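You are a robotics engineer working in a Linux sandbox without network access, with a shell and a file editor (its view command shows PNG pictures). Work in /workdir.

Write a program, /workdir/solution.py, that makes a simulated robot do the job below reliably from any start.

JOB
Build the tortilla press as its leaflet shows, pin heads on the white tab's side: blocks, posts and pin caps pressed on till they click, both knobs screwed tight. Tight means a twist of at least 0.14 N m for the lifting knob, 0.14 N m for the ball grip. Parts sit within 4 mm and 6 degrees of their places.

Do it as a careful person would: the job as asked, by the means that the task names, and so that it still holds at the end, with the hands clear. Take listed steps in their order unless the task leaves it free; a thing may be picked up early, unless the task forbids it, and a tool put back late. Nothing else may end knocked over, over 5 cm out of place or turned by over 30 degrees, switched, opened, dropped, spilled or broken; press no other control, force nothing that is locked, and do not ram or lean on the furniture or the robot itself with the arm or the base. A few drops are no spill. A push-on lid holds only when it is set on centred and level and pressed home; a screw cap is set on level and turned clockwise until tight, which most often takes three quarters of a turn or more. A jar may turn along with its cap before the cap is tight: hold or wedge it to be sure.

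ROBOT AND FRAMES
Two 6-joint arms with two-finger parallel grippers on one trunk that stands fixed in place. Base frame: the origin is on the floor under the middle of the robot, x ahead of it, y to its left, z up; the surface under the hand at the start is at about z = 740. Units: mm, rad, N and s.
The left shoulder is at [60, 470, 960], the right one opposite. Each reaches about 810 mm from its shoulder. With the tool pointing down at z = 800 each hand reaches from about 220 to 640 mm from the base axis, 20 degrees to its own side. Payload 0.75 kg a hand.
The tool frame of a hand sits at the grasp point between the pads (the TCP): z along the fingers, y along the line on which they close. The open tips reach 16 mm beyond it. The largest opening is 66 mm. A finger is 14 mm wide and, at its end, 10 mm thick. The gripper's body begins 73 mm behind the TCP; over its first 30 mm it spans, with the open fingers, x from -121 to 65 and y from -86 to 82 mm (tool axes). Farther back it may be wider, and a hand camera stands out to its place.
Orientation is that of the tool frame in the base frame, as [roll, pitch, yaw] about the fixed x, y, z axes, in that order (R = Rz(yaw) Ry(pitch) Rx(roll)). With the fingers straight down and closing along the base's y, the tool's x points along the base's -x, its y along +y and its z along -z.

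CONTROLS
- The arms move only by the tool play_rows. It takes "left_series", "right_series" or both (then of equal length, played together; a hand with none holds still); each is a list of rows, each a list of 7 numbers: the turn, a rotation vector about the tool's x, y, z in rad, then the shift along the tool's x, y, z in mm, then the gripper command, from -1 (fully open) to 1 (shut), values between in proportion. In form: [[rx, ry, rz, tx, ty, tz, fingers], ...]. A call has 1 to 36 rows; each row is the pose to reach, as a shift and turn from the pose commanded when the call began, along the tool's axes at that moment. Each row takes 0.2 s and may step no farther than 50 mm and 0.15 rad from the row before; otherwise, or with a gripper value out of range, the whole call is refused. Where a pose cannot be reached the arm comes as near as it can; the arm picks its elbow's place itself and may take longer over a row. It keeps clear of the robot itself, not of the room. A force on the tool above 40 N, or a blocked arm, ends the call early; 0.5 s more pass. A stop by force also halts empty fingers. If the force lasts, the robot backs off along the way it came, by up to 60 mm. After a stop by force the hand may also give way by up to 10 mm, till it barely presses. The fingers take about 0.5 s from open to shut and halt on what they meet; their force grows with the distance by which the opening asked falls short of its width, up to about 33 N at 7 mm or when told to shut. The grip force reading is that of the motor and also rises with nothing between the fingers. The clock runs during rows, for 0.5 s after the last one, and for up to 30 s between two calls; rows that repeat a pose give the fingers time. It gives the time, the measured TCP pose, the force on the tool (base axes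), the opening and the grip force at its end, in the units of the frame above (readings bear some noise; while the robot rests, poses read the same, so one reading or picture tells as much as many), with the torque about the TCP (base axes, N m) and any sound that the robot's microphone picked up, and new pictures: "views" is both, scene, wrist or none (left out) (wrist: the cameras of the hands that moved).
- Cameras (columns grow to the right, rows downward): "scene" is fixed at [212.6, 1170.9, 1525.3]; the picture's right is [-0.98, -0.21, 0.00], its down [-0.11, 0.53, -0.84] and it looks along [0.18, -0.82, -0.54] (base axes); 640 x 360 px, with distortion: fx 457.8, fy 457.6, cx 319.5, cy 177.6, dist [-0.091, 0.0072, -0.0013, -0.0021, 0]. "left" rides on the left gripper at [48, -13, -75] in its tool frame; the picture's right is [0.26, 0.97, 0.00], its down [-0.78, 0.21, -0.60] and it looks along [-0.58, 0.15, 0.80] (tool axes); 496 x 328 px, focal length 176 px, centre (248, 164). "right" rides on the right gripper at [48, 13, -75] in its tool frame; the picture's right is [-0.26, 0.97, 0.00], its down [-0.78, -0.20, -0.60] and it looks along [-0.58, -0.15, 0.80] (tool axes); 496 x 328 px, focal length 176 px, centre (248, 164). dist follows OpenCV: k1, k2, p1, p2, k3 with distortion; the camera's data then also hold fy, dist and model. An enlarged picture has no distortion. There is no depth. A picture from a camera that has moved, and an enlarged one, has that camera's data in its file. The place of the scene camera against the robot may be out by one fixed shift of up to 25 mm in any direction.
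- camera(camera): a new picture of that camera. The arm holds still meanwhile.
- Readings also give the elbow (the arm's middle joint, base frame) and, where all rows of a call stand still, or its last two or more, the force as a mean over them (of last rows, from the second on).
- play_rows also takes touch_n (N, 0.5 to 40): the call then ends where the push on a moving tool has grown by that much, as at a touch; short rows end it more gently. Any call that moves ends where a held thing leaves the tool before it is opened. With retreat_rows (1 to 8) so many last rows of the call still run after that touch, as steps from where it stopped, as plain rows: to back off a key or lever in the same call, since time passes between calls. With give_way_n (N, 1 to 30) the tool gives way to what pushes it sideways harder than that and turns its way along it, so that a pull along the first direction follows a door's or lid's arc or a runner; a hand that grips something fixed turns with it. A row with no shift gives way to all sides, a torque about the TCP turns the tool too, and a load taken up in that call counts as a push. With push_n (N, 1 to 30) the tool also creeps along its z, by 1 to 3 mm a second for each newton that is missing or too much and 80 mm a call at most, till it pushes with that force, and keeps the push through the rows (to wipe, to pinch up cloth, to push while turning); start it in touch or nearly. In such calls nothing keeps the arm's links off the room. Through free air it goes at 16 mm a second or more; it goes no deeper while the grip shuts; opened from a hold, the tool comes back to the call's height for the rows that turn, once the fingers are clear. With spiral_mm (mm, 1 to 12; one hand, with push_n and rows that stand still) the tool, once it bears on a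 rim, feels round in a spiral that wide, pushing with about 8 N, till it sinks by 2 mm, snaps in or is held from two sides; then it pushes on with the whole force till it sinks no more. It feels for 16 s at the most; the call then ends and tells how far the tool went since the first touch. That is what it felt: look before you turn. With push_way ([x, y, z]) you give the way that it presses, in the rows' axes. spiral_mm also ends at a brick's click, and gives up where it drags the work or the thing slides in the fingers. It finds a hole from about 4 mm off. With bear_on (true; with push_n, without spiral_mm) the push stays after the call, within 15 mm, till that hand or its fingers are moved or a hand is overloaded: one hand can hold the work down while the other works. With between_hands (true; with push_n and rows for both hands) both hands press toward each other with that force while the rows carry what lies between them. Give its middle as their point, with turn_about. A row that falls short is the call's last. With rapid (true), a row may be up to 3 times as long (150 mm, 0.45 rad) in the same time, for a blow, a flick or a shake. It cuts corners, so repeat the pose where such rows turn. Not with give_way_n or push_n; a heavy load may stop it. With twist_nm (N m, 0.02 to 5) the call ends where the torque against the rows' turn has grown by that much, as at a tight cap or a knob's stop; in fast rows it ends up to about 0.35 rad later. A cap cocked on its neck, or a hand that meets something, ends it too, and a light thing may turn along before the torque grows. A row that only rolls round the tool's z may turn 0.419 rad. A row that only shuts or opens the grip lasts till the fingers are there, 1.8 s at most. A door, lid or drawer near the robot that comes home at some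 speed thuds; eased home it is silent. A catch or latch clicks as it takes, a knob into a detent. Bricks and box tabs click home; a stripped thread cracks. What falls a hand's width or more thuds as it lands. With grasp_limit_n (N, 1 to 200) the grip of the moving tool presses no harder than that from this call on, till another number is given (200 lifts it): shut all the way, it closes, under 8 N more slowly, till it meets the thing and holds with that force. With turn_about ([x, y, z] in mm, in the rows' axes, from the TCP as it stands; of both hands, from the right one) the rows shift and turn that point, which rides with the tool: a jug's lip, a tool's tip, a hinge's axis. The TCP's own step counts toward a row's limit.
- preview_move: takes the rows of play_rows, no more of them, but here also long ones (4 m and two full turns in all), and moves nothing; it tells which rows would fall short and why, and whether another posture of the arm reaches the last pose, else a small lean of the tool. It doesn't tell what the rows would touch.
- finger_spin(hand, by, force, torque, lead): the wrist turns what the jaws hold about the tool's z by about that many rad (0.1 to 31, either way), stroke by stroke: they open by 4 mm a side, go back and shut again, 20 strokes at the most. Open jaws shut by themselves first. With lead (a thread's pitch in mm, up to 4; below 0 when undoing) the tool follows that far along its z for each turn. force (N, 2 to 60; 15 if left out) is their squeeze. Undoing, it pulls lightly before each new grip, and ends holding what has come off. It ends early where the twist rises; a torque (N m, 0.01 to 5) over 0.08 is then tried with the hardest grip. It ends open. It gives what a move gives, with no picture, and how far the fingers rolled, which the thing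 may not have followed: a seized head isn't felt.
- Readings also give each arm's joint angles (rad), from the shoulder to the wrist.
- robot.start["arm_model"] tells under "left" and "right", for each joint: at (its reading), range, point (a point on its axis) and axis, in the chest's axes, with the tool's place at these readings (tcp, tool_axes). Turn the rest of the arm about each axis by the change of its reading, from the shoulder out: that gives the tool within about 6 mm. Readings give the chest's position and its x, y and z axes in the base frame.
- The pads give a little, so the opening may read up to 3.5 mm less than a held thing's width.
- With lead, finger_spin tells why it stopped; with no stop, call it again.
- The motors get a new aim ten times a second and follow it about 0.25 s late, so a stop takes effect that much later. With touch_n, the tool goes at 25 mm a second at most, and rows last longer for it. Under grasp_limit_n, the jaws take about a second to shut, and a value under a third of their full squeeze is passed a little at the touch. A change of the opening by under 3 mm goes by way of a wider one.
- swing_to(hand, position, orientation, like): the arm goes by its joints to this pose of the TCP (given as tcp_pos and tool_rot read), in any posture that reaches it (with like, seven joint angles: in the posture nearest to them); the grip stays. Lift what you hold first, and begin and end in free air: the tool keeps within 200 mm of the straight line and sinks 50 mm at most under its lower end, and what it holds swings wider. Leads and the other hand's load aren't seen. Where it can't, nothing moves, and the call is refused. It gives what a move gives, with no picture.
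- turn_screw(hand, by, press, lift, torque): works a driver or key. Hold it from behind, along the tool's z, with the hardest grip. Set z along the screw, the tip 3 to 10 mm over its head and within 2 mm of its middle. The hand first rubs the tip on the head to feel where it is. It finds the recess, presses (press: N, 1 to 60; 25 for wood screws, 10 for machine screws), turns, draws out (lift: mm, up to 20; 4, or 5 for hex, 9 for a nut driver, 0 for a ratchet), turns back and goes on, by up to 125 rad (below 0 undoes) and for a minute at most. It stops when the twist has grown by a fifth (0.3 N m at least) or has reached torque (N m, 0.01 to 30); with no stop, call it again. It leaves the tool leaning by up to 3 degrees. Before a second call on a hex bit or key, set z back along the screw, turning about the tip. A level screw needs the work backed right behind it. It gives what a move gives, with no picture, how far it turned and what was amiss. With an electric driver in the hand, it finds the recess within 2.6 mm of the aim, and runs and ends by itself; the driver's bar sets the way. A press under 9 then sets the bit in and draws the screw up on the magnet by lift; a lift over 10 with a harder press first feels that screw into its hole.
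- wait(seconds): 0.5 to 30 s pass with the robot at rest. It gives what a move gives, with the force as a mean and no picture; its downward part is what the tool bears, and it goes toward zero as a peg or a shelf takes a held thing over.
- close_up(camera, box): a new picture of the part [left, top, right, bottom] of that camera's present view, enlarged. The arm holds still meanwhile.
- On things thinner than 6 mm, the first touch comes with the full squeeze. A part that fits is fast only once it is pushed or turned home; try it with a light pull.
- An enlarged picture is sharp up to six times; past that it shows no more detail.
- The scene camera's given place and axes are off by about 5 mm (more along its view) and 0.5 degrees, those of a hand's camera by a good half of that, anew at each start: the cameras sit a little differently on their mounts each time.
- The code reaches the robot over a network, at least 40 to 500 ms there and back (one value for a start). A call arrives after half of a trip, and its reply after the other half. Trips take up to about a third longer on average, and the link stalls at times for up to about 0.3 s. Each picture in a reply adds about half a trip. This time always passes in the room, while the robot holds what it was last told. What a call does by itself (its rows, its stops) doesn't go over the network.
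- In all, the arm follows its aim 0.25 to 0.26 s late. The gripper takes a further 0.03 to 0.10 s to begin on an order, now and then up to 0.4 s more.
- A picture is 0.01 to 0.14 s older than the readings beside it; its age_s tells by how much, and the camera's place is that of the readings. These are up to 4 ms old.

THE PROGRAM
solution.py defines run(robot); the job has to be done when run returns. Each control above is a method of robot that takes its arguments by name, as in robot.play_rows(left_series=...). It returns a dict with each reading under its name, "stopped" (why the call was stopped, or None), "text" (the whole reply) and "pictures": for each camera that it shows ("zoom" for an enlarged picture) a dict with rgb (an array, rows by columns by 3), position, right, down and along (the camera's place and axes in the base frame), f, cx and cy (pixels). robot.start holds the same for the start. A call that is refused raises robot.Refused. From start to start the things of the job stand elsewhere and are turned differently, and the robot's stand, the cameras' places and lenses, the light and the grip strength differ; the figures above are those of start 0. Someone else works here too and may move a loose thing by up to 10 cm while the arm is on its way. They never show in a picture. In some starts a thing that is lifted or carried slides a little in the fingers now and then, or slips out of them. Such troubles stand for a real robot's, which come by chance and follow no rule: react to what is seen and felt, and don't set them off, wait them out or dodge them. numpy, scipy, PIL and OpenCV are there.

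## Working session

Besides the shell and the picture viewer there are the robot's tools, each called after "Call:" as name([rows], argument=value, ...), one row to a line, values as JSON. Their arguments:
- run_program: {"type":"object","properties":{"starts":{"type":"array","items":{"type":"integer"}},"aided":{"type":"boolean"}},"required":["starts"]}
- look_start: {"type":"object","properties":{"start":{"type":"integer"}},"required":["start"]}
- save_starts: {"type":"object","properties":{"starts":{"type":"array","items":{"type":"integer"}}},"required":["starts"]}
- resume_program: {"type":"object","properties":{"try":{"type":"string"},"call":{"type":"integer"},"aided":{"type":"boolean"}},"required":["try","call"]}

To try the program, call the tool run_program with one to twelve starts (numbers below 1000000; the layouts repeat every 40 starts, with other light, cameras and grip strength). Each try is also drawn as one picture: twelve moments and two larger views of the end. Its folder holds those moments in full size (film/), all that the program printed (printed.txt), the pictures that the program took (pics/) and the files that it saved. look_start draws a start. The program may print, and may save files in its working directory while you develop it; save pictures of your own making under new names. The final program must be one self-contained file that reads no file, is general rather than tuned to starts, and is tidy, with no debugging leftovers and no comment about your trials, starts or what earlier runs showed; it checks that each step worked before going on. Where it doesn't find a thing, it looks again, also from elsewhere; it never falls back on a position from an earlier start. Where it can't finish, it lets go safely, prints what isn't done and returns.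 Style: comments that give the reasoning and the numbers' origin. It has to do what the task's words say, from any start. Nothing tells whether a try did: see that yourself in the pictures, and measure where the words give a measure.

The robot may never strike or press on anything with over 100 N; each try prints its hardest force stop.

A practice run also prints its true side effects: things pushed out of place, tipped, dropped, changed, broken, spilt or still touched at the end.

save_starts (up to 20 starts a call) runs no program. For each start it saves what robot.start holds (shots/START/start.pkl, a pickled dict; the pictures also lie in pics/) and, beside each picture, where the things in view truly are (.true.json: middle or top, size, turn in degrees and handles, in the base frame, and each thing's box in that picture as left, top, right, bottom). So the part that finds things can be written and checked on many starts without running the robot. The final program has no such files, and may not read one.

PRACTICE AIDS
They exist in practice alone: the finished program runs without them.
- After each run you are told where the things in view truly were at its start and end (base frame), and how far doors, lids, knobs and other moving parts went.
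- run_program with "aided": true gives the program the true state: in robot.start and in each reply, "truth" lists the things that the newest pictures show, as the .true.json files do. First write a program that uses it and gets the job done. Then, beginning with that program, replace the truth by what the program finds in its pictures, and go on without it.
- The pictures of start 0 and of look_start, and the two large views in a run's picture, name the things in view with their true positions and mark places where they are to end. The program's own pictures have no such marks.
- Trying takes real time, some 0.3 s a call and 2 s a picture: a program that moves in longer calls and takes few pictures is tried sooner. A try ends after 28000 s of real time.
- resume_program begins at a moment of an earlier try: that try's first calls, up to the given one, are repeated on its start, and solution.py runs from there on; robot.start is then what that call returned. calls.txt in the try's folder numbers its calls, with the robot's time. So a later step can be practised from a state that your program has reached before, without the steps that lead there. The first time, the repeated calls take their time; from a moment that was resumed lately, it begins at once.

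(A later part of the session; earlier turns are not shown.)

View /workdir/v/a.png

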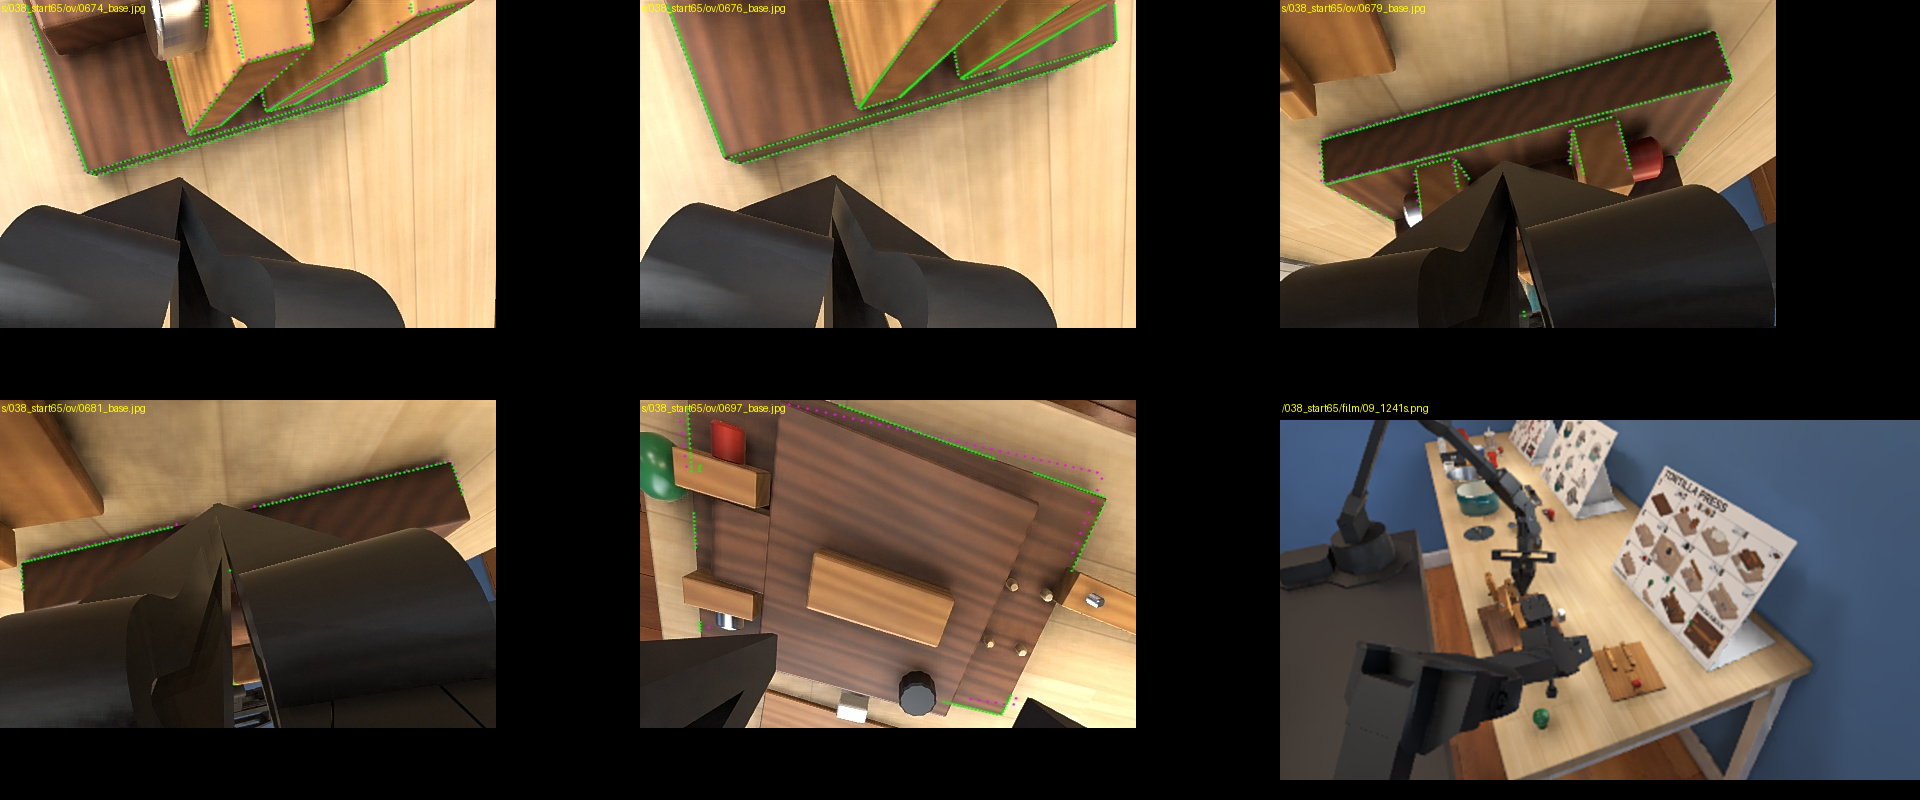

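View /workdir/v/b.png

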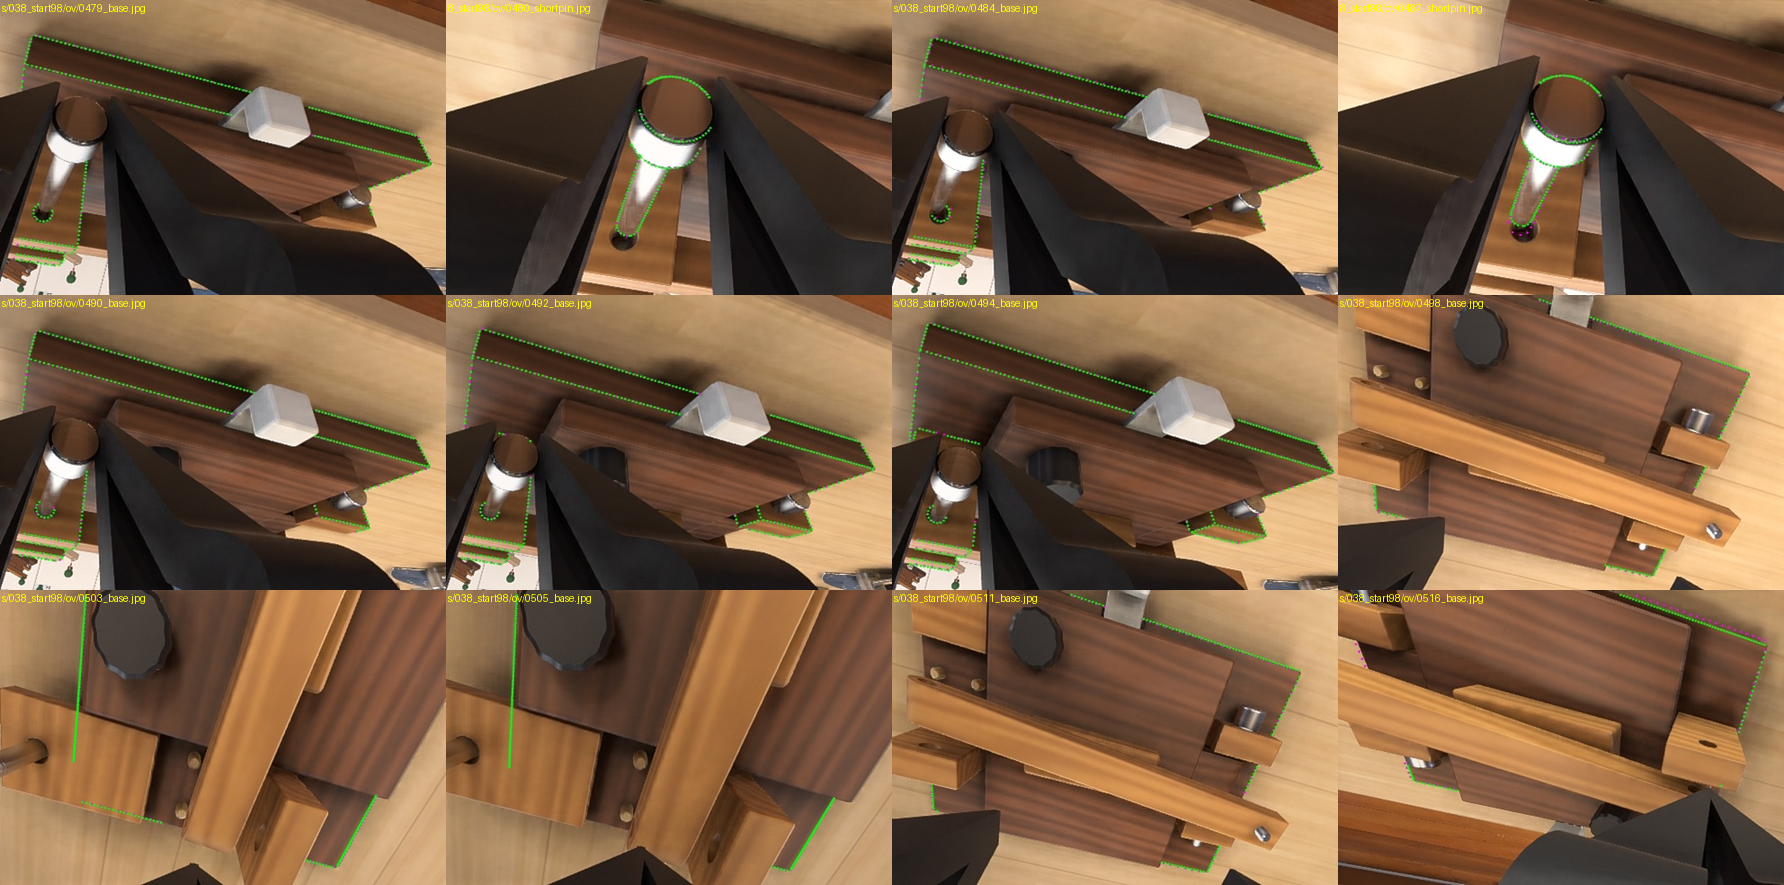

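```bash
cd /workdir; cat src/b_parts.py
```

```text
# ----------------------------------------------------------------------------------------------
# The kit. Sizes are measured from close pictures of the parts. All parts that stand have their
# origin in the middle of their foot; on the press, x runs from the hinge to the posts and the
# white tab lies towards -y. Pins and caps have z along the way in which the pins go in.
# ----------------------------------------------------------------------------------------------
TABLE = 740.0
ACROSS = turn(-np.pi / 2 * X)        # lays z along +y
HALF_TURN = turn(np.pi * Z)
DOWN = np.diag([-1.0, 1.0, -1.0])    # a tool that points down and closes along y
FEET = 2.0                           # the base's board stands this far above the table
DECK = 20.0                          # the base's top
DOWEL, STUD = 10.5, 11.5             # how far dowels and studs stand out
AXLE_X = 92.0                        # both pins lie this far from the middle
HINGE_ROW, POST_ROW = 30.0, 19.0     # the dowel rows' distances from the middle line
HINGE_HOLE, POST_HOLE = 12.0, 50.0   # the holes' heights in block and post
HEAD = 12.0                          # a pin head's length
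PIN_LENGTH = {"long pin": 86.0, "short pin": 64.0}
PLATE_STUD, LEVER_STUD = np.array([40.0, -51.9, 18.0]), np.array([-97.3, 0.0, 20.0])
STUDS = {"knob": PLATE_STUD, "ball": LEVER_STUD}
THREADS = {"knob": 6, "ball": 4}     # each slips onto its stud till it is so many turns from home
PITCH = 1.0
LEVER_HOLE = 102.5
BALL = 24.5                          # the height of the ball's middle above the foot of its neck
# Where the parts belong on the base. A cap sits 1 mm from the block or post.
UPRIGHT_SEATS = [(kind, shift(end * AXLE_X, side * row, DECK))
                 for kind, end, row in (("block", -1, HINGE_ROW), ("post", 1, POST_ROW)) for side in (1, -1)]
DISC_SEAT, PLATE_SEAT, LEVER_SEAT = shift(z=17), shift(z=22), shift(AXLE_X - LEVER_HOLE, 0, 60)
# Plate and lever: their seat, their hole, their tail (which swings farthest), and their pin.
Hinged = collections.namedtuple("Hinged", "seat hole tail pin")
HINGED = {"plate": Hinged(PLATE_SEAT, -AXLE_X * X, 60 * X, "long pin"),
          "lever": Hinged(LEVER_SEAT, LEVER_HOLE * X, -100 * X, "short pin")}
PIN_SEATS = {"long pin": shift(-AXLE_X, -HINGE_ROW - 8, DECK + HINGE_HOLE) @ ACROSS,
             "short pin": shift(AXLE_X, -POST_ROW - 8, DECK + POST_HOLE) @ ACROSS}
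CAP_SEATS = {kind: PIN_SEATS[kind] @ shift(z=length - 9) for kind, length in PIN_LENGTH.items()}


def swung(kind, degrees):
    """A swing of the plate or the lever round its hole. The pins' play allows about 3 degrees."""
    return shift(*HINGED[kind].hole) @ turn(degrees * DEG * Z) @ shift(*-HINGED[kind].hole)


def cross_hole(x, z, half_width, radius=4.85):
    return [(apply(shift(x, side * half_width, z) @ ACROSS, ring(radius, 16)), side * Y) for side in (1, -1)]


def slab(outline, half_width, radius, colour):
    """An outline of (x, z) pairs, drawn out along y."""
    return Piece([(x, side * (half_width - radius), z) for x, z in outline for side in (1, -1)], radius, colour)


def arc(x, z, radius, first, last):
    return [(x + a, z + b) for a, b, _ in ring(radius, 8, first * DEG, last * DEG)]


def stud(foot):
    return lathe([(3, -1), (3, STUD)], shift(*foot), "steel", 12, creases=False)


def base_shape():
    dowels = [lathe([(3, -1), (3, 8.4), (1.8, DOWEL)], shift(end * AXLE_X + along, side * row, DECK), "dowel", 12,
                    creases=False)
              for end, row in ((-1, HINGE_ROW), (1, POST_ROW)) for side in (1, -1) for along in (12, -12)]
    return Shape([box((-115, 115), (-75, 75), (0, DECK), 1, "dark")] + dowels)


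def upright_shape(height, hole):
    dowel_holes = [(ring(4, 16) + along * X, -Z) for along in (12, -12)]
    return Shape([box((-20, 20), (-8, 8), (0, height), 1.2, "oak")], cross_hole(0, hole, 8) + dowel_holes)


def disc_shape():
    return Shape([lathe([(64, 0), (64, 4)], colour="white", sides=48), box((-11, 11), (-95, -62), (0, 3.6), 0, "white"),
                  box((-11, 11), (-96.5, -81.3), (0, 22), 1.5, "white")])


def plate_shape():
    tongue = slab(arc(-AXLE_X, 10, 8.2, 90, 270) + [(-67, 1.8), (-67, 18.2)], 21, 0, "dark")
    return Shape([box((-68.8, 68.8), (-70, 70), (0, 17.8), 2.2, "dark"), box((-39.6, 39.6), (-14.85, 14.85), (17, 37.6), 0.8, "oak"),
                  tongue, stud(PLATE_STUD)], cross_hole(-AXLE_X, 10, 21))


def lever_shape():
    bar = slab(arc(LEVER_HOLE, 10, 9.9, -90, 90) + [(-112.2, 0.1), (-112.2, 19.9)], 9.9, 0, "oak")
    return Shape([bar, stud(LEVER_STUD)], cross_hole(LEVER_HOLE, 10, 10))


def pin_shape(length):
    """Bright steel mirrors what is round it, so it has no colour to go by."""
    return Shape([lathe([(8, -HEAD), (8.5, 0.5 - HEAD), (8.5, -0.5), (8, 0)], creases=False),
                  lathe([(4, -1), (4, length - 2), (2.7, length)], sides=16, creases=False)],
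                 [(ring(8.2, 24) - HEAD * Z, -Z), (ring(8.2, 24), Z)])


def cap_shape():
    return Shape([lathe([(7, 0), (8, 1), (8, 14), (7, 15)], colour="red")],
                 [(ring(4.6, 16), -Z), (ring(7, 24), -Z), (ring(7, 24) + 15 * Z, Z)])


def knob_shape():
    return Shape([lathe([(12.35, 0), (12.35, 18.7), (11.15, 20)], colour="black")], [(ring(11.2, 24) + 20 * Z, Z)])


def ball_shape():
    ball = [(15 * np.sin(a), BALL - 15 * np.cos(a)) for a in np.linspace(0.4, np.pi - 0.01, 12)]
    return Shape([lathe(ball, colour="green", creases=False), lathe([(9, 0), (9, 14)], colour="green")])


def rest_shape():
    bars = [box((-68, 0), (y - 3.75, y + 3.75), (5, 17), 0.5, "wood") for y in (-25.8, 12.3)]
    return Shape([box((-68, 68), (-55, 55), (0, 6), 1, "wood"), box((2, 68), (-7.5, 8), (5, 12.5), 0.5, "wood")] + bars)


def finger_pieces(gap):
    """The fingers' outline, fitted to pictures from the hands' own cameras. Each row is a cross
    section: z, x from and to, inner and outer face beyond the opening."""
    blade = [(16, -2, 8, 0, 2), (-20, -14.7, 15, 3.5, 19), (-60, -29, 23, 7.5, 38)]
    root = [(-22, -15, 17, 5, 18), (-50, -30, 30, 9, 32), (-73, -32, 32, 9, 45)]
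    return [Piece([(x, side * (gap / 2 + y), z) for z, *spans in sections for x in spans[:2] for y in spans[2:]],
                  colour="black", creases=False) for sections in (blade, root) for side in (1, -1)]


@functools.lru_cache(None)
def fingers(gap):
    return Shape(finger_pieces(gap), margin=0.8, true_from=-8)


# Behind the fingers: the rail, the hand's camera, the box on the hand's back, and the wrist.
HAND_BODY = [box((-35, 35), (-86, 86), (-108, -73)), box((35, 68), (-28, 28), (-105, -68)),
             box((-121, -35), (-26, 26), (-152, -92)), box((-38, 38), (-38, 38), (-235, -108))]


@functools.lru_cache(None)
def hand(gap):
    pads = [box((-7, 7), sorted([side * gap / 2, side * (gap / 2 + 10)]), (-8, 16)) for side in (1, -1)]
    return Shape(finger_pieces(gap) + pads + HAND_BODY, margin=3)


@functools.lru_cache(None)
def palm(gap):
    """All but the fingertips, with the space between the fingers: what stands there gets caught."""
    web = [(x, side * (gap / 2 + y), z) for z, half, y in ((-26, 17, 22), (-73, 32, 45))
           for x in (half, -half) for side in (1, -1)]
    return Shape([Piece(web)] + HAND_BODY)


SHAPES = {"base": base_shape(), "block": upright_shape(26, HINGE_HOLE), "post": upright_shape(65, POST_HOLE),
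          "disc": disc_shape(), "plate": plate_shape(), "lever": lever_shape(), "cap": cap_shape(),
          "knob": knob_shape(), "ball": ball_shape(), "rest": rest_shape(),
          **{kind: pin_shape(length) for kind, length in PIN_LENGTH.items()}}
# In N, from the parts' sizes; the soft arm sinks by 2.5 mm for each.
WEIGHTS = {"plate": 3.0, "disc": 0.6, "lever": 0.6, "long pin": 0.5, "short pin": 0.4, "post": 0.3}
ROUND, UPRIGHTS = ("knob", "ball", "cap", *PIN_LENGTH), ("block", "post")


def lays_of(kind):
    """The ways in which a part can lie on the table, with its middle over the origin. The first is
    the usual one. A pin rests on its head and its tip, a fallen ball on its neck's rim."""
    tips = {"block": [0 * X, 90 * X, 90 * Y, 180 * X], "post": [0 * X, 90 * X, 90 * Y, 180 * X],
            "knob": [0 * X, 90 * X, 180 * X], "ball": [0 * X, 75.5 * X], "cap": [-90 * X, 0 * X, 180 * X],
            "long pin": [-93 * X], "short pin": [-94 * X]}.get(kind, [0 * X])
    shape, lays = SHAPES[kind], []
    for R in map(rot, np.array(tips) * DEG):
        lowest = min((piece.corners @ R[2]).min() - piece.radius for piece in shape.pieces)
        lays.append(frame(R, (*-(R @ shape.middle)[:2], TABLE + FEET * (kind == "base") - lowest)))
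    return lays


LAYS = {kind: lays_of(kind) for kind in SHAPES}


def likenesses(kind, pose):
    """The poses in which a part looks the same. A round one that lies has the first with its x level."""
    if kind in ROUND and abs(pose[2, 2]) < 0.9:
        pose = pose @ turn(np.arctan2(pose[2, 0], -pose[2, 1]) * Z)
    count = 24 if kind in ROUND else 2 if kind in UPRIGHTS else 1
    return pose @ np.array([turn(2 * np.pi * k / count * Z) for k in range(count)])
```

```bash
cd /workdir; cat src/g_plan.py
```

```text
# ----------------------------------------------------------------------------------------------
# Ways to hold the parts, and the choice among them
# ----------------------------------------------------------------------------------------------
PINCH = 10.0     # the pads take a part about this far along the fingers from the TCP
RELAY = 1.5      # what a stop on the way costs, in the measure of Arm.effort


class Grip:
    """The tool's pose in a part's frame. The fingers close along one of the part's axes. They come
    down along another, leaning by some degrees, till their lowest corner is level with a point."""

    def __init__(self, point, closing, up, lean, width, room=12.0, cost=0.0):
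        R = np.array([np.cross(closing, -up), closing, -up]).T @ rot(-lean * DEG * Y)
        corner = (16 - PINCH) * np.cos(lean * DEG) + 7 * abs(np.sin(lean * DEG))
        self.pose = frame(R, point + corner * up - PINCH * R[:, 2])
        self.width, self.opening, self.cost = width, min(width + room, OPEN), cost
        self.up, self.square = up, self

    def slanted(self, degrees):
        """The same grip with the hand leaning sideways, for a part that is out of reach otherwise.
        The part tips as the pads shut, and ends in the square grip."""
        grip = copy.copy(self)
        along = unit(np.cross(self.pose[:3, 1], self.up))
        pinch = apply(self.pose, PINCH * Z)
        lift = (self.opening / 2 + 10) * abs(np.sin(degrees * DEG)) - 1.5
        grip.pose = shift(*(pinch + lift * self.up)) @ turn(degrees * DEG * along) @ shift(*-pinch) @ self.pose
        grip.cost = self.cost + abs(degrees) / 8
        return grip


def grips_of(kind):
    """The grips with which a part can be fitted."""
    ways = {"block": [(8 * Z, Y, Z, 16), (8 * Z, X, Z, 40)],
            "post": [(32 * Z, Y, Z, 16), (48 * Z, Y, Z, 16, 12, 0.2), (32 * Z, X, Z, 40)],
            "disc": [((0, -89, 6.5), Y, Z, 15), ((0, -89, 5), X, Z, 22, 12, 1.0)],
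            "plate": [((-4, 0, 23), Y, Z, 30)],
            "lever": [((30, 0, 4), Y, Z, 20), ((-10, 0, 4), Y, Z, 20, 12, 0.5), ((-50, 0, 4), Y, Z, 20, 12, 2.0)],
            "long pin": [((0, 6, -8), X, -Y, 17, 8)],
            "short pin": [((0, 6, -8), X, -Y, 17, 8)],
            "cap": [((0, 3, 11), X, -Y, 16, 8)],
            "knob": [(7 * Z, Y, Z, 24.5)],
            "ball": [(16 * Z, Y, Z, 30)]}[kind]
    sides = (1,) if kind in ("block", "post", "knob", "ball") else (1, -1)
    grips = [Grip(point, side * closing, up, lean, *more) for point, closing, up, *more in ways for side in sides
             for lean in (0, 12, 24, 34, 42, -12, -24, -34)]
    # The camera looks towards the tool's -x, where it should see the end that has to go in.
    ahead, cost = {"plate": (-X, 1.0), "lever": (X, 1.0), "long pin": (Z, 6.0), "short pin": (Z, 6.0)}.get(kind, (X, 0))
    for grip in grips:
        grip.cost += cost * (grip.pose[:3, 0] @ ahead > 0)
    return grips


def spare_grips(kind):
    """Grips that only move a part on the table: on a pin's shank, on the lever's ends, and from all
    round on what may have fallen over. Over a table the hand can lean by 50 degrees to the camera's
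    side and by 40 to the other, which is just a quarter turn. The fingertips stay 3 mm inside the
    part's faces, so that it can be set down on any of them."""
    if kind in ("lever", *PIN_LENGTH):
        ways = [(x * X + 4 * Z, Y, Z, 20) for x in (70, -75)] if kind == "lever" else [((0, 3.5, 27), X, -Y, 8)]
        return [Grip(point, side * closing, up, lean, width, cost=3.0) for point, closing, up, width in ways
                for side in (1, -1) for lean in (0, 24, 42, -24)]
    middle, halves = {"block": (13 * Z, (20, 8, 13)), "post": (38 * Z, (20, 8, 27)), "knob": (10 * Z, (12.25, 12.25, 10)),
                      "ball": (BALL * Z, (15, 15, 15)), "cap": (7.5 * Z, (8, 8, 7.5))}.get(kind, (None, None))
    grips = []
    for closing in () if middle is None else (X,) if kind in ROUND else (X, Y):
        for quarter, lean in itertools.product(range(4), (0, 20, 40, -20, -40)):
            grip = Grip(middle, closing, rot(quarter * np.pi / 2 * closing) @ Z, lean, 2 * closing @ halves, cost=1.0)
            across, _, along = np.abs(grip.pose[:3, :3].T)
            over = (16 - PINCH) * along + 7 * across - np.array(halves) + 3
            # A round part has to be taken across its middle all the same.
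            back = np.clip((over / np.maximum(along, 0.3))[along > 0.3].max(), 0, 3 if kind in ROUND else 12)
            grip.pose[:3, 3] = middle - (PINCH + back) * grip.pose[:3, 2]
            grips.append(grip)
    return grips


def prods_at(point, up, out, face):
    """Poses of the shut fingers that bear on a face, given by points, and reach down to a point of it."""
    backs, prods = np.arange(-8, 30, 0.5), []
    for yaw, lean in itertools.product(range(0, 360, 30), (0, 14, 28, 42, -14, -28)):
        prod = Grip(point, rot(yaw * DEG * up) @ X, up, lean, 0, 0)
        points = apply(inv(prod.pose), face - backs[:, None, None] * out)
        inside = np.any([(piece.distance(points) < 0).any(1) for piece in hand(0).pieces], 0)
        if inside.any() and backs[inside].max() < 14:
            prod.pose = moved(prod.pose, backs[inside].max() * out)
            prods.append(prod)
    return prods


def prods_of(kind):
    """The prods on a pin's head, on the top of a block or post, and on the base's two end faces."""
    def grid(x, y, z):
        return np.array(list(itertools.product(x, y, z)))

    if kind in PIN_LENGTH:
        return prods_at(np.array([0, 5, -HEAD]), -Y, -Z, np.vstack([ring(8, 16), ring(4, 8)]) - HEAD * Z)
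    if kind == "base":
        return [prod for end in (-1, 1) for y in (-58, -45, 0, 45, 58)
                for prod in prods_at(np.array([115 * end, y, 6]), Z, end * X, grid([115 * end], range(-75, 76, 3), range(2, 21, 3)))]
    top = SHAPES[kind].pieces[0].high[2]
    return prods_at(top * Z, Z, Z, grid(np.linspace(-12, 12, 9), np.linspace(-7, 7, 5), [top]))


GRIPS = {kind: grips_of(kind) for kind in SHAPES if kind not in ("base", "rest")}
# Far out, the hand has to slant, and the rest's bar leaves no room for that beside a cap. So it is taken by its ends.
END_GRIPS = [Grip((0, 3.5, 7.5), side * Z, -Y, lean, 15, 8, 4.0) for side in (1, -1) for lean in (0, 24, 42, -24, -34)]
ALL_GRIPS = {kind: grips + spare_grips(kind) + END_GRIPS * (kind == "cap") for kind, grips in GRIPS.items()}
PRODS = {kind: prods_of(kind) for kind in ("base", "block", "post", *PIN_LENGTH)}
# Points on the underside of the hand, no more than 45 mm apart.
UNDERSIDE = np.array([(x, y, z) for xs, ys, z in (((-35, 0, 35), (-86, -43, 0, 43, 86), -73), ((68,), (-28, 0, 28), -68),
                                                  ((-78, -121), (-26, 0, 26), -92), ((-22, 22), (-40, 0, 40), -40),
                                                  ((-121, 38), (0,), -152)) for x in xs for y in ys], float)


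def awkward(arm, tools):
    """A leaning tool sees and presses less well, and a slanting grip rolls the part as it shuts."""
    cost = arm.effort(tools) + 2 * (1 + tools[..., 2, 2]) + 6 * tools[..., 2, 1] ** 2
    return np.where((tools[..., 2, 2] < -0.6) & (abs(tools[..., 2, 1]) < 0.6), cost, np.inf)


def lies_well(kind, pose):
    return abs(pose[2, 2] - LAYS[kind][0][2, 2]) < 0.3


def turned_on(kind, lay):
    """The likenesses of a part on the table. A round one that lies is only taken from above."""
    poses = likenesses(kind, lay)
    return poses[[0, 12]] if kind in ROUND and abs(lay[2, 2]) < 0.9 else poses


class Hold:
    """One hand on a part that stands in some pose."""

    def __init__(self, cost=np.inf, arm=None, grip=None, pose=None):
        self.cost, self.arm, self.grip, self.pose = cost, arm, grip, pose


def cheapest(holds):
    return min(holds, key=lambda hold: hold.cost, default=Hold())


def best_route(first, costs, last, relay):
    """The cheapest way from a part's place to its goal with up to three stops, as (way to hold it,
    spot) for each setting down and each taking up. first, costs and last tell what each way to hold
    it costs at its place, at each spot and at the goal."""
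    to_go, onward, route = [last], [], []
    for _ in range(3):
        onward.append((costs + to_go[-1][:, None]).min(0) + relay)
        to_go.append(np.minimum(last, (costs + onward[-1]).min(1)))
    way = np.argmin(first + to_go[3])
    for stops in (3, 2, 1) if np.isfinite(first[way] + to_go[3][way]) else ():
        if to_go[stops][way] < last[way]:
            spot = np.argmin(costs[way] + onward[stops - 1])
            taker = np.argmin(costs[:, spot] + to_go[stops - 1])
            route, way = route + [(way, spot), (taker, spot)], taker
    return route


class Planner:
    def __init__(self, world):
        self.world = world

    def hold(self, arm, part, grip, poses, opening, more=(), before=40 * Z, above=25 * Z):
        """Of some poses of a part, the one in which an arm holds it best by a grip. The hand must
        also reach a place before it, from which it comes, and have room at a place above it."""
        obstacles, best = self.world.obstacles(skip=[part]) + list(more), Hold()
        costs = awkward(arm, np.array([np.eye(4), shift(*before)])[:, None] @ poses @ grip.pose).max(0) + grip.cost / 2
        for k in np.argsort(costs):
            if costs[k] >= best.cost:
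                break
            tools = [moved(poses[k] @ grip.pose, lift) for lift in (0 * Z, above)]
            room = min(nearest(palm(round(opening)), tool, obstacles, 14) for tool in tools)
            cost = costs[k] + ((14 - room) / 6) ** 2
            if room < 4 or cost >= best.cost:
                continue
            room = min(nearest(hand(round(opening)), tool, obstacles, 5) for tool in tools)
            sight = apply(tools[1], arm.mount.value[:3, 3]), apply(poses[k], part.shape.middle)
            hidden = any(shape.hides(apply(inv(pose), sight[1:]), apply(inv(pose), sight[0]))[0] for shape, pose in obstacles)
            # A fingertip that may graze something is a last resort.
            cost += (5 - room) / 8 + 3 * max(1 - room, 0) + hidden
            if room > -1 and cost < best.cost:
                best = Hold(cost, arm, grip, poses[k])
        return best

    def prod(self, part, pose, arms, more=()):
        """The best way to push on a part with the shut fingers."""
        best, before = Hold(), 30 * Z - 12 * (pose[:3, 2] if part.kind in PIN_LENGTH else -Z)
        ways = [(awkward(arm, pose @ prod.pose), arm, prod) for arm in arms for prod in PRODS[part.kind]]
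        for cost, arm, prod in sorted(ways, key=lambda way: way[0]):
            if cost < best.cost:
                best = cheapest([best, self.hold(arm, part, prod, pose[None], 0, more, before, before)])
        if best.arm is None:
            raise Trouble(f"no hand can push the {part.kind}")
        return best

    def takes(self, part):
        poses, grips = likenesses(part.kind, part.pose), ALL_GRIPS[part.kind]

        def holds(grips):
            """Turned about the cap's axis, a grip on its ends would take the rest's bar too."""
            return [self.hold(arm, part, grip, poses[:1 if grip.square in END_GRIPS else None], grip.opening)
                    for arm in self.world.arms for grip in grips]

        takes = holds(grips)
        if cheapest(takes).cost > 1.5:
            takes += holds([grip.slanted(degrees) for grip in grips if part.holder is None or grip in END_GRIPS
                            for degrees in (12, -12, 22, -22)])
        return [take for take in takes if take.arm]

    def puts(self, part, goal, before):
        # What is to be screwed on must lie along the wrist's axis.
        goals, grips = likenesses(part.kind, goal), GRIPS[part.kind][:1 if part.kind in ("knob", "ball") else None]
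        puts = [self.hold(arm, part, grip, goals, grip.width + 6, before=before) for arm in self.world.arms for grip in grips]
        return [put for put in puts if put.arm]

    def plan(self, part, puts, relay):
        """What it costs to bring a part to its goal, how to take it up, how to put it down, and
        whether that is at the goal. Where no hand does well at both ends, it is put down on the way,
        where the other hand or another grip gets it; relay is what that costs."""
        takes, ways = self.takes(part), list(itertools.product(self.world.arms, ALL_GRIPS[part.kind]))
        takes = [cheapest(take for take in takes if (take.arm, take.grip.square) == way) for way in ways]
        puts = [cheapest(put for put in puts if (put.arm, put.grip) == way) for way in ways]
        first, last = np.array([take.cost for take in takes]), 2 * np.array([put.cost for put in puts])
        best = np.argmin(first + last)
        for margin in (20, 8) if first[best] + last[best] > first.min() + last.min() + relay else ():
            lays = LAYS[part.kind][:1 if lies_well(part.kind, part.pose) else None]
            spots, costs = self.spots(part, lays, [(arm, grip.pose, grip.opening) for arm, grip in ways], margin)
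            costs, checked = costs + [[grip.cost / 2] for _, grip in ways], {}
            # These costs are rough. The best route is checked, till it holds no great surprise.
            for count in range(300):
                route = best_route(first, costs, last, relay)
                for way, k in set(route) - set(checked):
                    checked[way, k] = self.stop(part, spots[k], *ways[way])
                worse = [stop for stop in route if checked[stop].cost > costs[stop] + 1 + count / 20]
                for way, k in worse:
                    costs[way, k] = checked[way, k].cost
                    costs[way] += 0.03
                if route and not worse:
                    cost = first[route[0][0]] + sum(costs[stop] + relay / 2 for stop in route) + last[route[-1][0]]
                    return cost, takes[route[0][0]], checked[route[0]], False
                if not route:
                    break
            if np.isfinite(first[best] + last[best]):
                break
        return first[best] + last[best], takes[best], puts[best], True

    def stop(self, part, poses, arm, grip):
        """A hold at a place on the table. The hand should stay 12 mm from all else there."""
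        hold = self.hold(arm, part, grip, poses, grip.opening)
        if hold.arm:
            room = gap_between(hand(round(grip.opening)), hold.pose @ grip.pose, self.world.obstacles(skip=[part]), 12)
            hold.cost += ((12 - room) / 4) ** 2 if room > 5 else np.inf
        return hold

    def aside(self, arm, shun):
        """A place for a load, held as it is now; near the hand, but not near some points. If it has
        slid up between the fingers, it is let go up to 10 mm above the table."""
        part, obstacles = arm.load, self.world.obstacles(skip=[arm.load])
        pose, opening = likenesses(part.kind, part.pose)[0], round(min(arm.gap + 12, OPEN))
        tool, lays = inv(pose) @ arm.pose, []
        for lay in LAYS[part.kind]:
            lowest = max(apply(alike @ tool, hand(opening).corners)[:, 2].min() for alike in turned_on(part.kind, lay))
            lays.append(moved(lay, np.clip(TABLE + 2 - lowest, 0, 10) * Z))
        for margin in (20, 8):
            spots, (costs,) = self.spots(part, lays, [(arm, tool, opening)], margin)
            places, tipped = np.array([poses[0, :3, 3] for poses in spots]), [not lies_well(part.kind, poses[0]) for poses in spots]
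            costs += np.linalg.norm(places - part.middle, axis=1) / 250 + 2 * np.array(tipped)
            costs += sum(3 * (np.linalg.norm(places - point, axis=1) < reach + part.shape.reach) for point, reach in shun)
            for k in np.argsort(costs)[:min(300, np.isfinite(costs).sum())]:
                spot = spots[k][np.argmin(awkward(arm, spots[k] @ tool))]
                if gap_between(hand(opening), spot @ tool, obstacles, margin / 2) >= margin / 2:
                    return spot @ inv(pose) @ part.pose
        raise Trouble(f"there is no room to put the {part.kind} down")

    def stroke(self, part):
        """The hold for screwing a knob, and how far the wrist can roll to either side from it. The
        fingers, 4 mm open, keep as far from the rest of the press as leaves a useful stroke. The wrist's
        axis is up to 2 mm off the stud's, so a long stroke on the ball would lever the posts off."""
        grip, obstacles, best = GRIPS[part.kind][0], self.world.obstacles(skip=[part]), (Hold(), 0.0)
        step, poses = np.pi / 12, likenesses(part.kind, part.pose)
        rooms = np.array([nearest(hand(round(grip.width + 9)), moved(pose @ grip.pose, -6 * Z), obstacles, 9) for pose in poses])
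        for arm in self.world.arms:
            costs, rolls = awkward(arm, poses @ grip.pose), arm.angles(poses @ grip.pose)[:, 5]
            for k, half in itertools.product(range(24), range(1, 3 if part.kind == "ball" else 7)):
                span = np.arange(k - half, k + half + 1) % 24
                cost = costs[span].mean() + 4 / half + ((9 - rooms[span].min()) / 4) ** 2
                if rooms[span].min() > 1.5 and np.ptp(rolls[span]) < 4 and cost < best[0].cost:
                    best = (Hold(cost, arm, grip, poses[k]), half * step)
        if best[0].arm is None:
            raise Trouble(f"there is no room to turn the {part.kind}")
        return best

    def spots(self, part, lays, ways, margin=20):
        """Free places on the table for a part, each as the poses in which it looks the same there,
        and what each way to hold it (arm, tool in the part's frame, opening) costs at each."""
        tops, wide = self.world.tops([part], margin), self.world.tops([part], 20)
        places = np.array([(*self.world.corner + (x, y), 0) for x in range(35, 380, 25) for y in range(35, 750, 25)])
        spots, costs = [], []
        for lay in lays:
            stands = part.kind in ROUND and abs(lay[2, 2]) > 0.9
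            turns = [turn(yaw * DEG * Z) @ lay for yaw in range(0, 1 if stands else 360, 18)]
            poses = np.array([moved(pose, place) for pose in turns
                              for place in places[(tops(apply(pose, part.shape.skin[::3]) + places[:, None]) <= TABLE).all(1)]])
            poses = poses.reshape(-1, 1, 4, 4) @ inv(lay) @ turned_on(part.kind, lay)
            spots += list(poses)
            # What is dropped near an edge may fall off the table.
            risk = np.clip(1 - (poses[:, 0, :2] @ np.r_[part.shape.middle, 1] - self.world.corner).min(1) / 120, 0, 1) ** 2
            costs.append([risk + self.costs_at(arm, poses @ tool, opening, tops, wide).min(1) for arm, tool, opening in ways])
        return spots, np.hstack(costs)

    def costs_at(self, arm, tools, opening, tops, wide):
        costs = np.full(tools.shape[:2], np.inf)
        near = tools[..., 2, 2] < -0.6
        costs[near] = awkward(arm, tools[near])
        near = costs < 3
        points = np.vstack([UNDERSIDE, [(0, side * (opening / 2 + 8), 16) for side in (1, -1)]])
        points = np.swapaxes(tools[near][:, :3, :3] @ points.T + tools[near][:, :3, 3:], 1, 2)
        body = (points[:, :-2, 2] - wide(points[:, :-2], edges=False)).min(1)
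        tips = (points[:, -2:, 2] - tops(points[:, -2:], edges=False)).min(1)
        costs[near] += np.where((body > 5) & (tips > 1), np.clip(1 - body / 30, 0, 1), np.inf)
        return np.where(near, costs, np.inf)

    def end_prods(self, base):
        """For each arm, the prods on its end of the base that keep 7 mm from all else."""
        others = self.world.obstacles(skip=[base]) + [(Shape(base.shape.pieces[1:]), base.pose)]

        def clear(tool, end):
            return apply(tool, HAND_CORNERS)[:, 2].min() > 8 and all(
                gap_between(hand(0), base.pose @ moved(tool, before), others, 7) >= 7 for before in (0 * X, (12 * end, 0, 30)))

        ends = [arm.sign * np.sign(base.pose[1, 0]) for arm in self.world.arms]
        return [[prod for prod in PRODS["base"] if end * prod.pose[0, 3] > 0 and clear(prod.pose, end)] for end in ends]

    def squeeze(self, ends, way):
        """The best pair of such prods for taking the press through some poses. They should face each other."""
        rest, options = [(thing.shape, thing.pose) for thing in self.world.things if thing.root.kind == "rest"], []
        for arm, prods in zip(self.world.arms, ends):
            holds = [Hold(awkward(arm, way @ prod.pose).max(), arm, prod, way[0]) for prod in prods]
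            holds = (hold for hold in sorted(holds, key=lambda hold: hold.cost) if np.isfinite(hold.cost)
                     and all(gap_between(hand(0), tool, rest, 8) >= 8 for tool in way[1::2] @ hold.grip.pose))
            options.append(list(itertools.islice(holds, 12)))
        pairs = [(a.cost + b.cost + abs(a.grip.pose - b.grip.pose)[1, 3] / 40, (a, b)) for a, b in itertools.product(*options)]
        return next(((cost, (a, b)) for cost, (a, b) in sorted(pairs, key=lambda pair: pair[0])
                     if gap_between(hand(0), a.grip.pose, [(hand(0), b.grip.pose)], 20) >= 20), (np.inf, None))

    def slide(self, base, tasks):
        """Where the press has to stand for the first of some tasks, and if it may be for the others
        too: the prods that take it there, its poses on the way, and the parts that it would hem in.
        None if it stands well."""
        # A later task costs no more than another slide would.
        world, start, limits = self.world, base.pose, (np.inf, 11.0, 11.0)

        def worst(task, poses, errors):
            """The press ends within about 9 mm and 3 degrees of where it is meant to."""
            corners = errors * np.array([(9, 9, 3), (-9, 9, -3), (9, -9, -3), (-9, -9, 3)])
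            return np.max([task.costs(poses @ off) for off in slid(np.eye(4), corners)], 0)

        staying = [worst(task, start, 0.3) for task in tasks]
        if max(staying) < 3 and self.plan(tasks[0].part, tasks[0].puts(start), RELAY)[0] < 10:
            return None
        steps = np.array(list(itertools.product(range(-120, 61, 10), range(-280, 121, 20), range(-60, 61, 10))))
        steps = np.vstack([(0, 0, 0), steps[np.isfinite(tasks[0].costs(slid(start, steps)))]])
        poses, ends = slid(start, steps), self.end_prods(base)
        working = sum(np.minimum(np.r_[stay, worst(task, poses[1:], 1)], limit) for task, stay, limit in zip(tasks, staying, limits))
        holding = sum(np.min([awkward(arm, poses @ prod.pose) for prod in prods] + [np.full(len(poses), np.inf)], 0)
                      for arm, prods in zip(world.arms, ends))
        sliding = 3 + np.hypot(*steps.T[:2]) / 250 + np.abs(steps[:, 2]) / 40
        sliding[0] = holding[0] = 0
        # It goes straight, or sideways last, or sideways first. It should stay 12 mm from the rest and
        # 20 mm from the table's edges; loose parts can be moved out of the way.
        shares, ways = np.linspace(0, 1, 13)[:, None], {}
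        turns = [np.vstack([shares * first, first + shares * (1 - first)]) for first in np.array([(0.5,) * 3, (1, 0, 1), (0, 1, 0)])]
        rest = world.distances(world.all("rest"))
        loose = [world.distances([thing]) for thing in world.things if not thing.holder and thing.kind in GRIPS]
        for k in 1 + np.flatnonzero(np.isfinite(working + holding)[1:]):
            options = slid(start, steps[k] * np.array(turns))
            rim = np.swapaxes(options[..., :2, :] @ PRESS_RIM.T, -1, -2)
            edges = np.minimum(rim - world.corner, world.corner + (395, 775) - rim)[..., :-3, :].min((1, 2, 3))
            costs = (np.clip(12 - rest(rim).min((1, 2)), 0, None) / 5) ** 2 + (np.clip(20 - edges, 0, None) / 5) ** 2
            costs += 2 * RELAY * sum(part(rim).min((1, 2)) < 15 for part in loose) + np.array([0, 0.2, 0.2])
            ways[k], sliding[k] = options[np.argmin(costs)], sliding[k] + costs.min()
        # What it takes to fetch the parts is worked out for few places, and taken to hold round each.
        best, guesses = (np.inf, None), working + sliding + holding / 2
        for tried in range(40):
            k = np.argmin(guesses)
            if guesses[k] >= min(best[0] - tried / 3, 50):
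                break
            cost, prods = self.squeeze(ends, ways[k]) if k else (0, None)
            cost, hemmed_in = cost / 2 + sliding[k], []
            for task, limit in zip(tasks, limits) if np.isfinite(cost) else ():
                with base.supposed_at(poses[k]):
                    puts = task.puts(poses[k])
                    left = self.plan(task.part, puts, RELAY)[0]
                # Fetched before the slide and put aside, the part costs about three stops more.
                cleared = self.plan(task.part, puts, RELAY)[0] + 3 * RELAY if k and left > 4 * RELAY else np.inf
                cost += min(left, cleared, limit)
                if cleared < left:
                    hemmed_in.append(task.part)
            if cost < best[0]:
                best = (cost, prods and (prods, ways[k], hemmed_in))
            guesses += np.clip(cost - guesses[k], 0, 8) * np.exp(-(((steps - steps[k]) / (50, 50, 30)) ** 2).sum(1))
            guesses[k] = np.inf
        if np.isinf(best[0]):
            raise Trouble("there is no room to slide the press to where the hands can work on it")
        return best[1]


def slid(pose, steps):
    """A level pose after each of some steps: x, y and a turn in degrees."""
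    poses, yaw = np.tile(pose, steps.shape[:-1] + (1, 1)), yaw_of(pose) + steps[..., 2] * DEG
    poses[..., 0, 0], poses[..., 0, 1], poses[..., 1, 0], poses[..., 1, 1] = np.cos(yaw), -np.sin(yaw), np.sin(yaw), np.cos(yaw)
    poses[..., :2, 3] += steps[..., :2]
    return poses


# Points round the base's board, and last on the tab, which may hang over the table's edge.
PRESS_RIM = np.array([(x, y, 0, 1) for x in np.linspace(-115, 115, 13) for y in np.linspace(-75, 75, 9)
                      if abs(x) == 115 or abs(y) == 75] + [(x, -97, 0, 1) for x in (-11, 0, 11)])


def seated(thing):
    """A part's pose on the press once plate and lever lie straight."""
    if thing.kind in HINGED:
        return HINGED[thing.kind].seat
    return seated(thing.holder) @ thing.place.value if thing.holder else np.eye(4)


class Capping:
    """A pin slides freely in its holes, so one hand has to back its head while the other presses
    the cap on. These are the pairs of poses, on the press, in which the two hands keep clear of
    the press and of each other."""

    def __init__(self, planner, pin, cap):
        self.planner, self.part = planner, cap
        press = [(thing.shape, seated(thing)) for thing in planner.world.things if thing.root is pin.root and thing is not pin]

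        def clear(tool, opening, room):
            return (gap_between(hand(opening), tool, press, room) >= room and gap_between(palm(opening), tool, press, 6) >= 6
                    and apply(tool, HAND_CORNERS)[:, 2].min() > 5)

        self.holds = [(grip, seat) for seat in likenesses("cap", CAP_SEATS[pin.kind])[[0, 1, -1]] for grip in GRIPS["cap"]
                      if clear(seat @ grip.pose, 21, 1.5)]
        stops = [PIN_SEATS[pin.kind] @ prod.pose for prod in PRODS[pin.kind]]
        self.stops = np.array([tool for tool in stops if clear(tool, 0, 3)])
        self.apart = np.array([[all(gap_between(hand(0), moved(stop, before), [(hand(21), seat @ grip.pose)], 9) >= 9
                                    for before in (0 * Z, (0, -12, 30))) for stop in self.stops] for grip, seat in self.holds])

    def ways(self, poses):
        """For poses of the press: each arm, grip and seat for the cap, with its costs. Both hands
        come from above and from the pin's ends."""
        def costs(arm, tool, out):
            return np.maximum(awkward(arm, poses @ tool), awkward(arm, poses @ moved(tool, (0, out, 30))))

        for arm in self.planner.world.arms:
            backing = np.array([costs(self.planner.world.other(arm), stop, -12) for stop in self.stops])
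            for (grip, seat), apart in zip(self.holds, self.apart):
                yield arm, grip, seat, 2 * costs(arm, seat @ grip.pose, 17) + backing[apart].min(0, initial=np.inf)

    def costs(self, poses):
        return np.min([costs for *_, costs in self.ways(poses)], 0)

    def puts(self, pose):
        return [Hold(cost / 2, arm, grip, pose @ seat) for arm, grip, seat, cost in self.ways(pose)
                if np.isfinite(cost) and self.planner.hold(arm, self.part, grip, (pose @ seat)[None], 21).arm]


class Placing:
    """The same for a part that takes one hand, a pin or the ball grip. It comes to its seat on the
    press from a place before it. A pin has a long way to go, so its costs count double."""

    def __init__(self, planner, part, seat, before):
        self.planner, self.part, self.seat, self.before = planner, part, seat, before
        seats, grips = likenesses(part.kind, seat), GRIPS[part.kind]
        if part.kind in PIN_LENGTH:
            self.tools, self.weight = seats[0] @ [grip.pose for grip in grips if not grip.cost], 2
        else:
            self.tools, self.weight = seats[::3] @ grips[0].pose, 1

    def costs(self, poses):
        ends = [poses[..., None, :, :] @ shift(*place) @ self.tools for place in (0 * X, self.before)]
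        return 2 * self.weight * np.min([np.maximum(*(awkward(arm, tools) for tools in ends)).min(-1)
                                         for arm in self.planner.world.arms], 0)

    def puts(self, pose):
        puts = self.planner.puts(self.part, pose @ self.seat, pose[:3, :3] @ self.before)
        return [Hold(self.weight * put.cost, put.arm, put.grip, put.pose) for put in puts]
```

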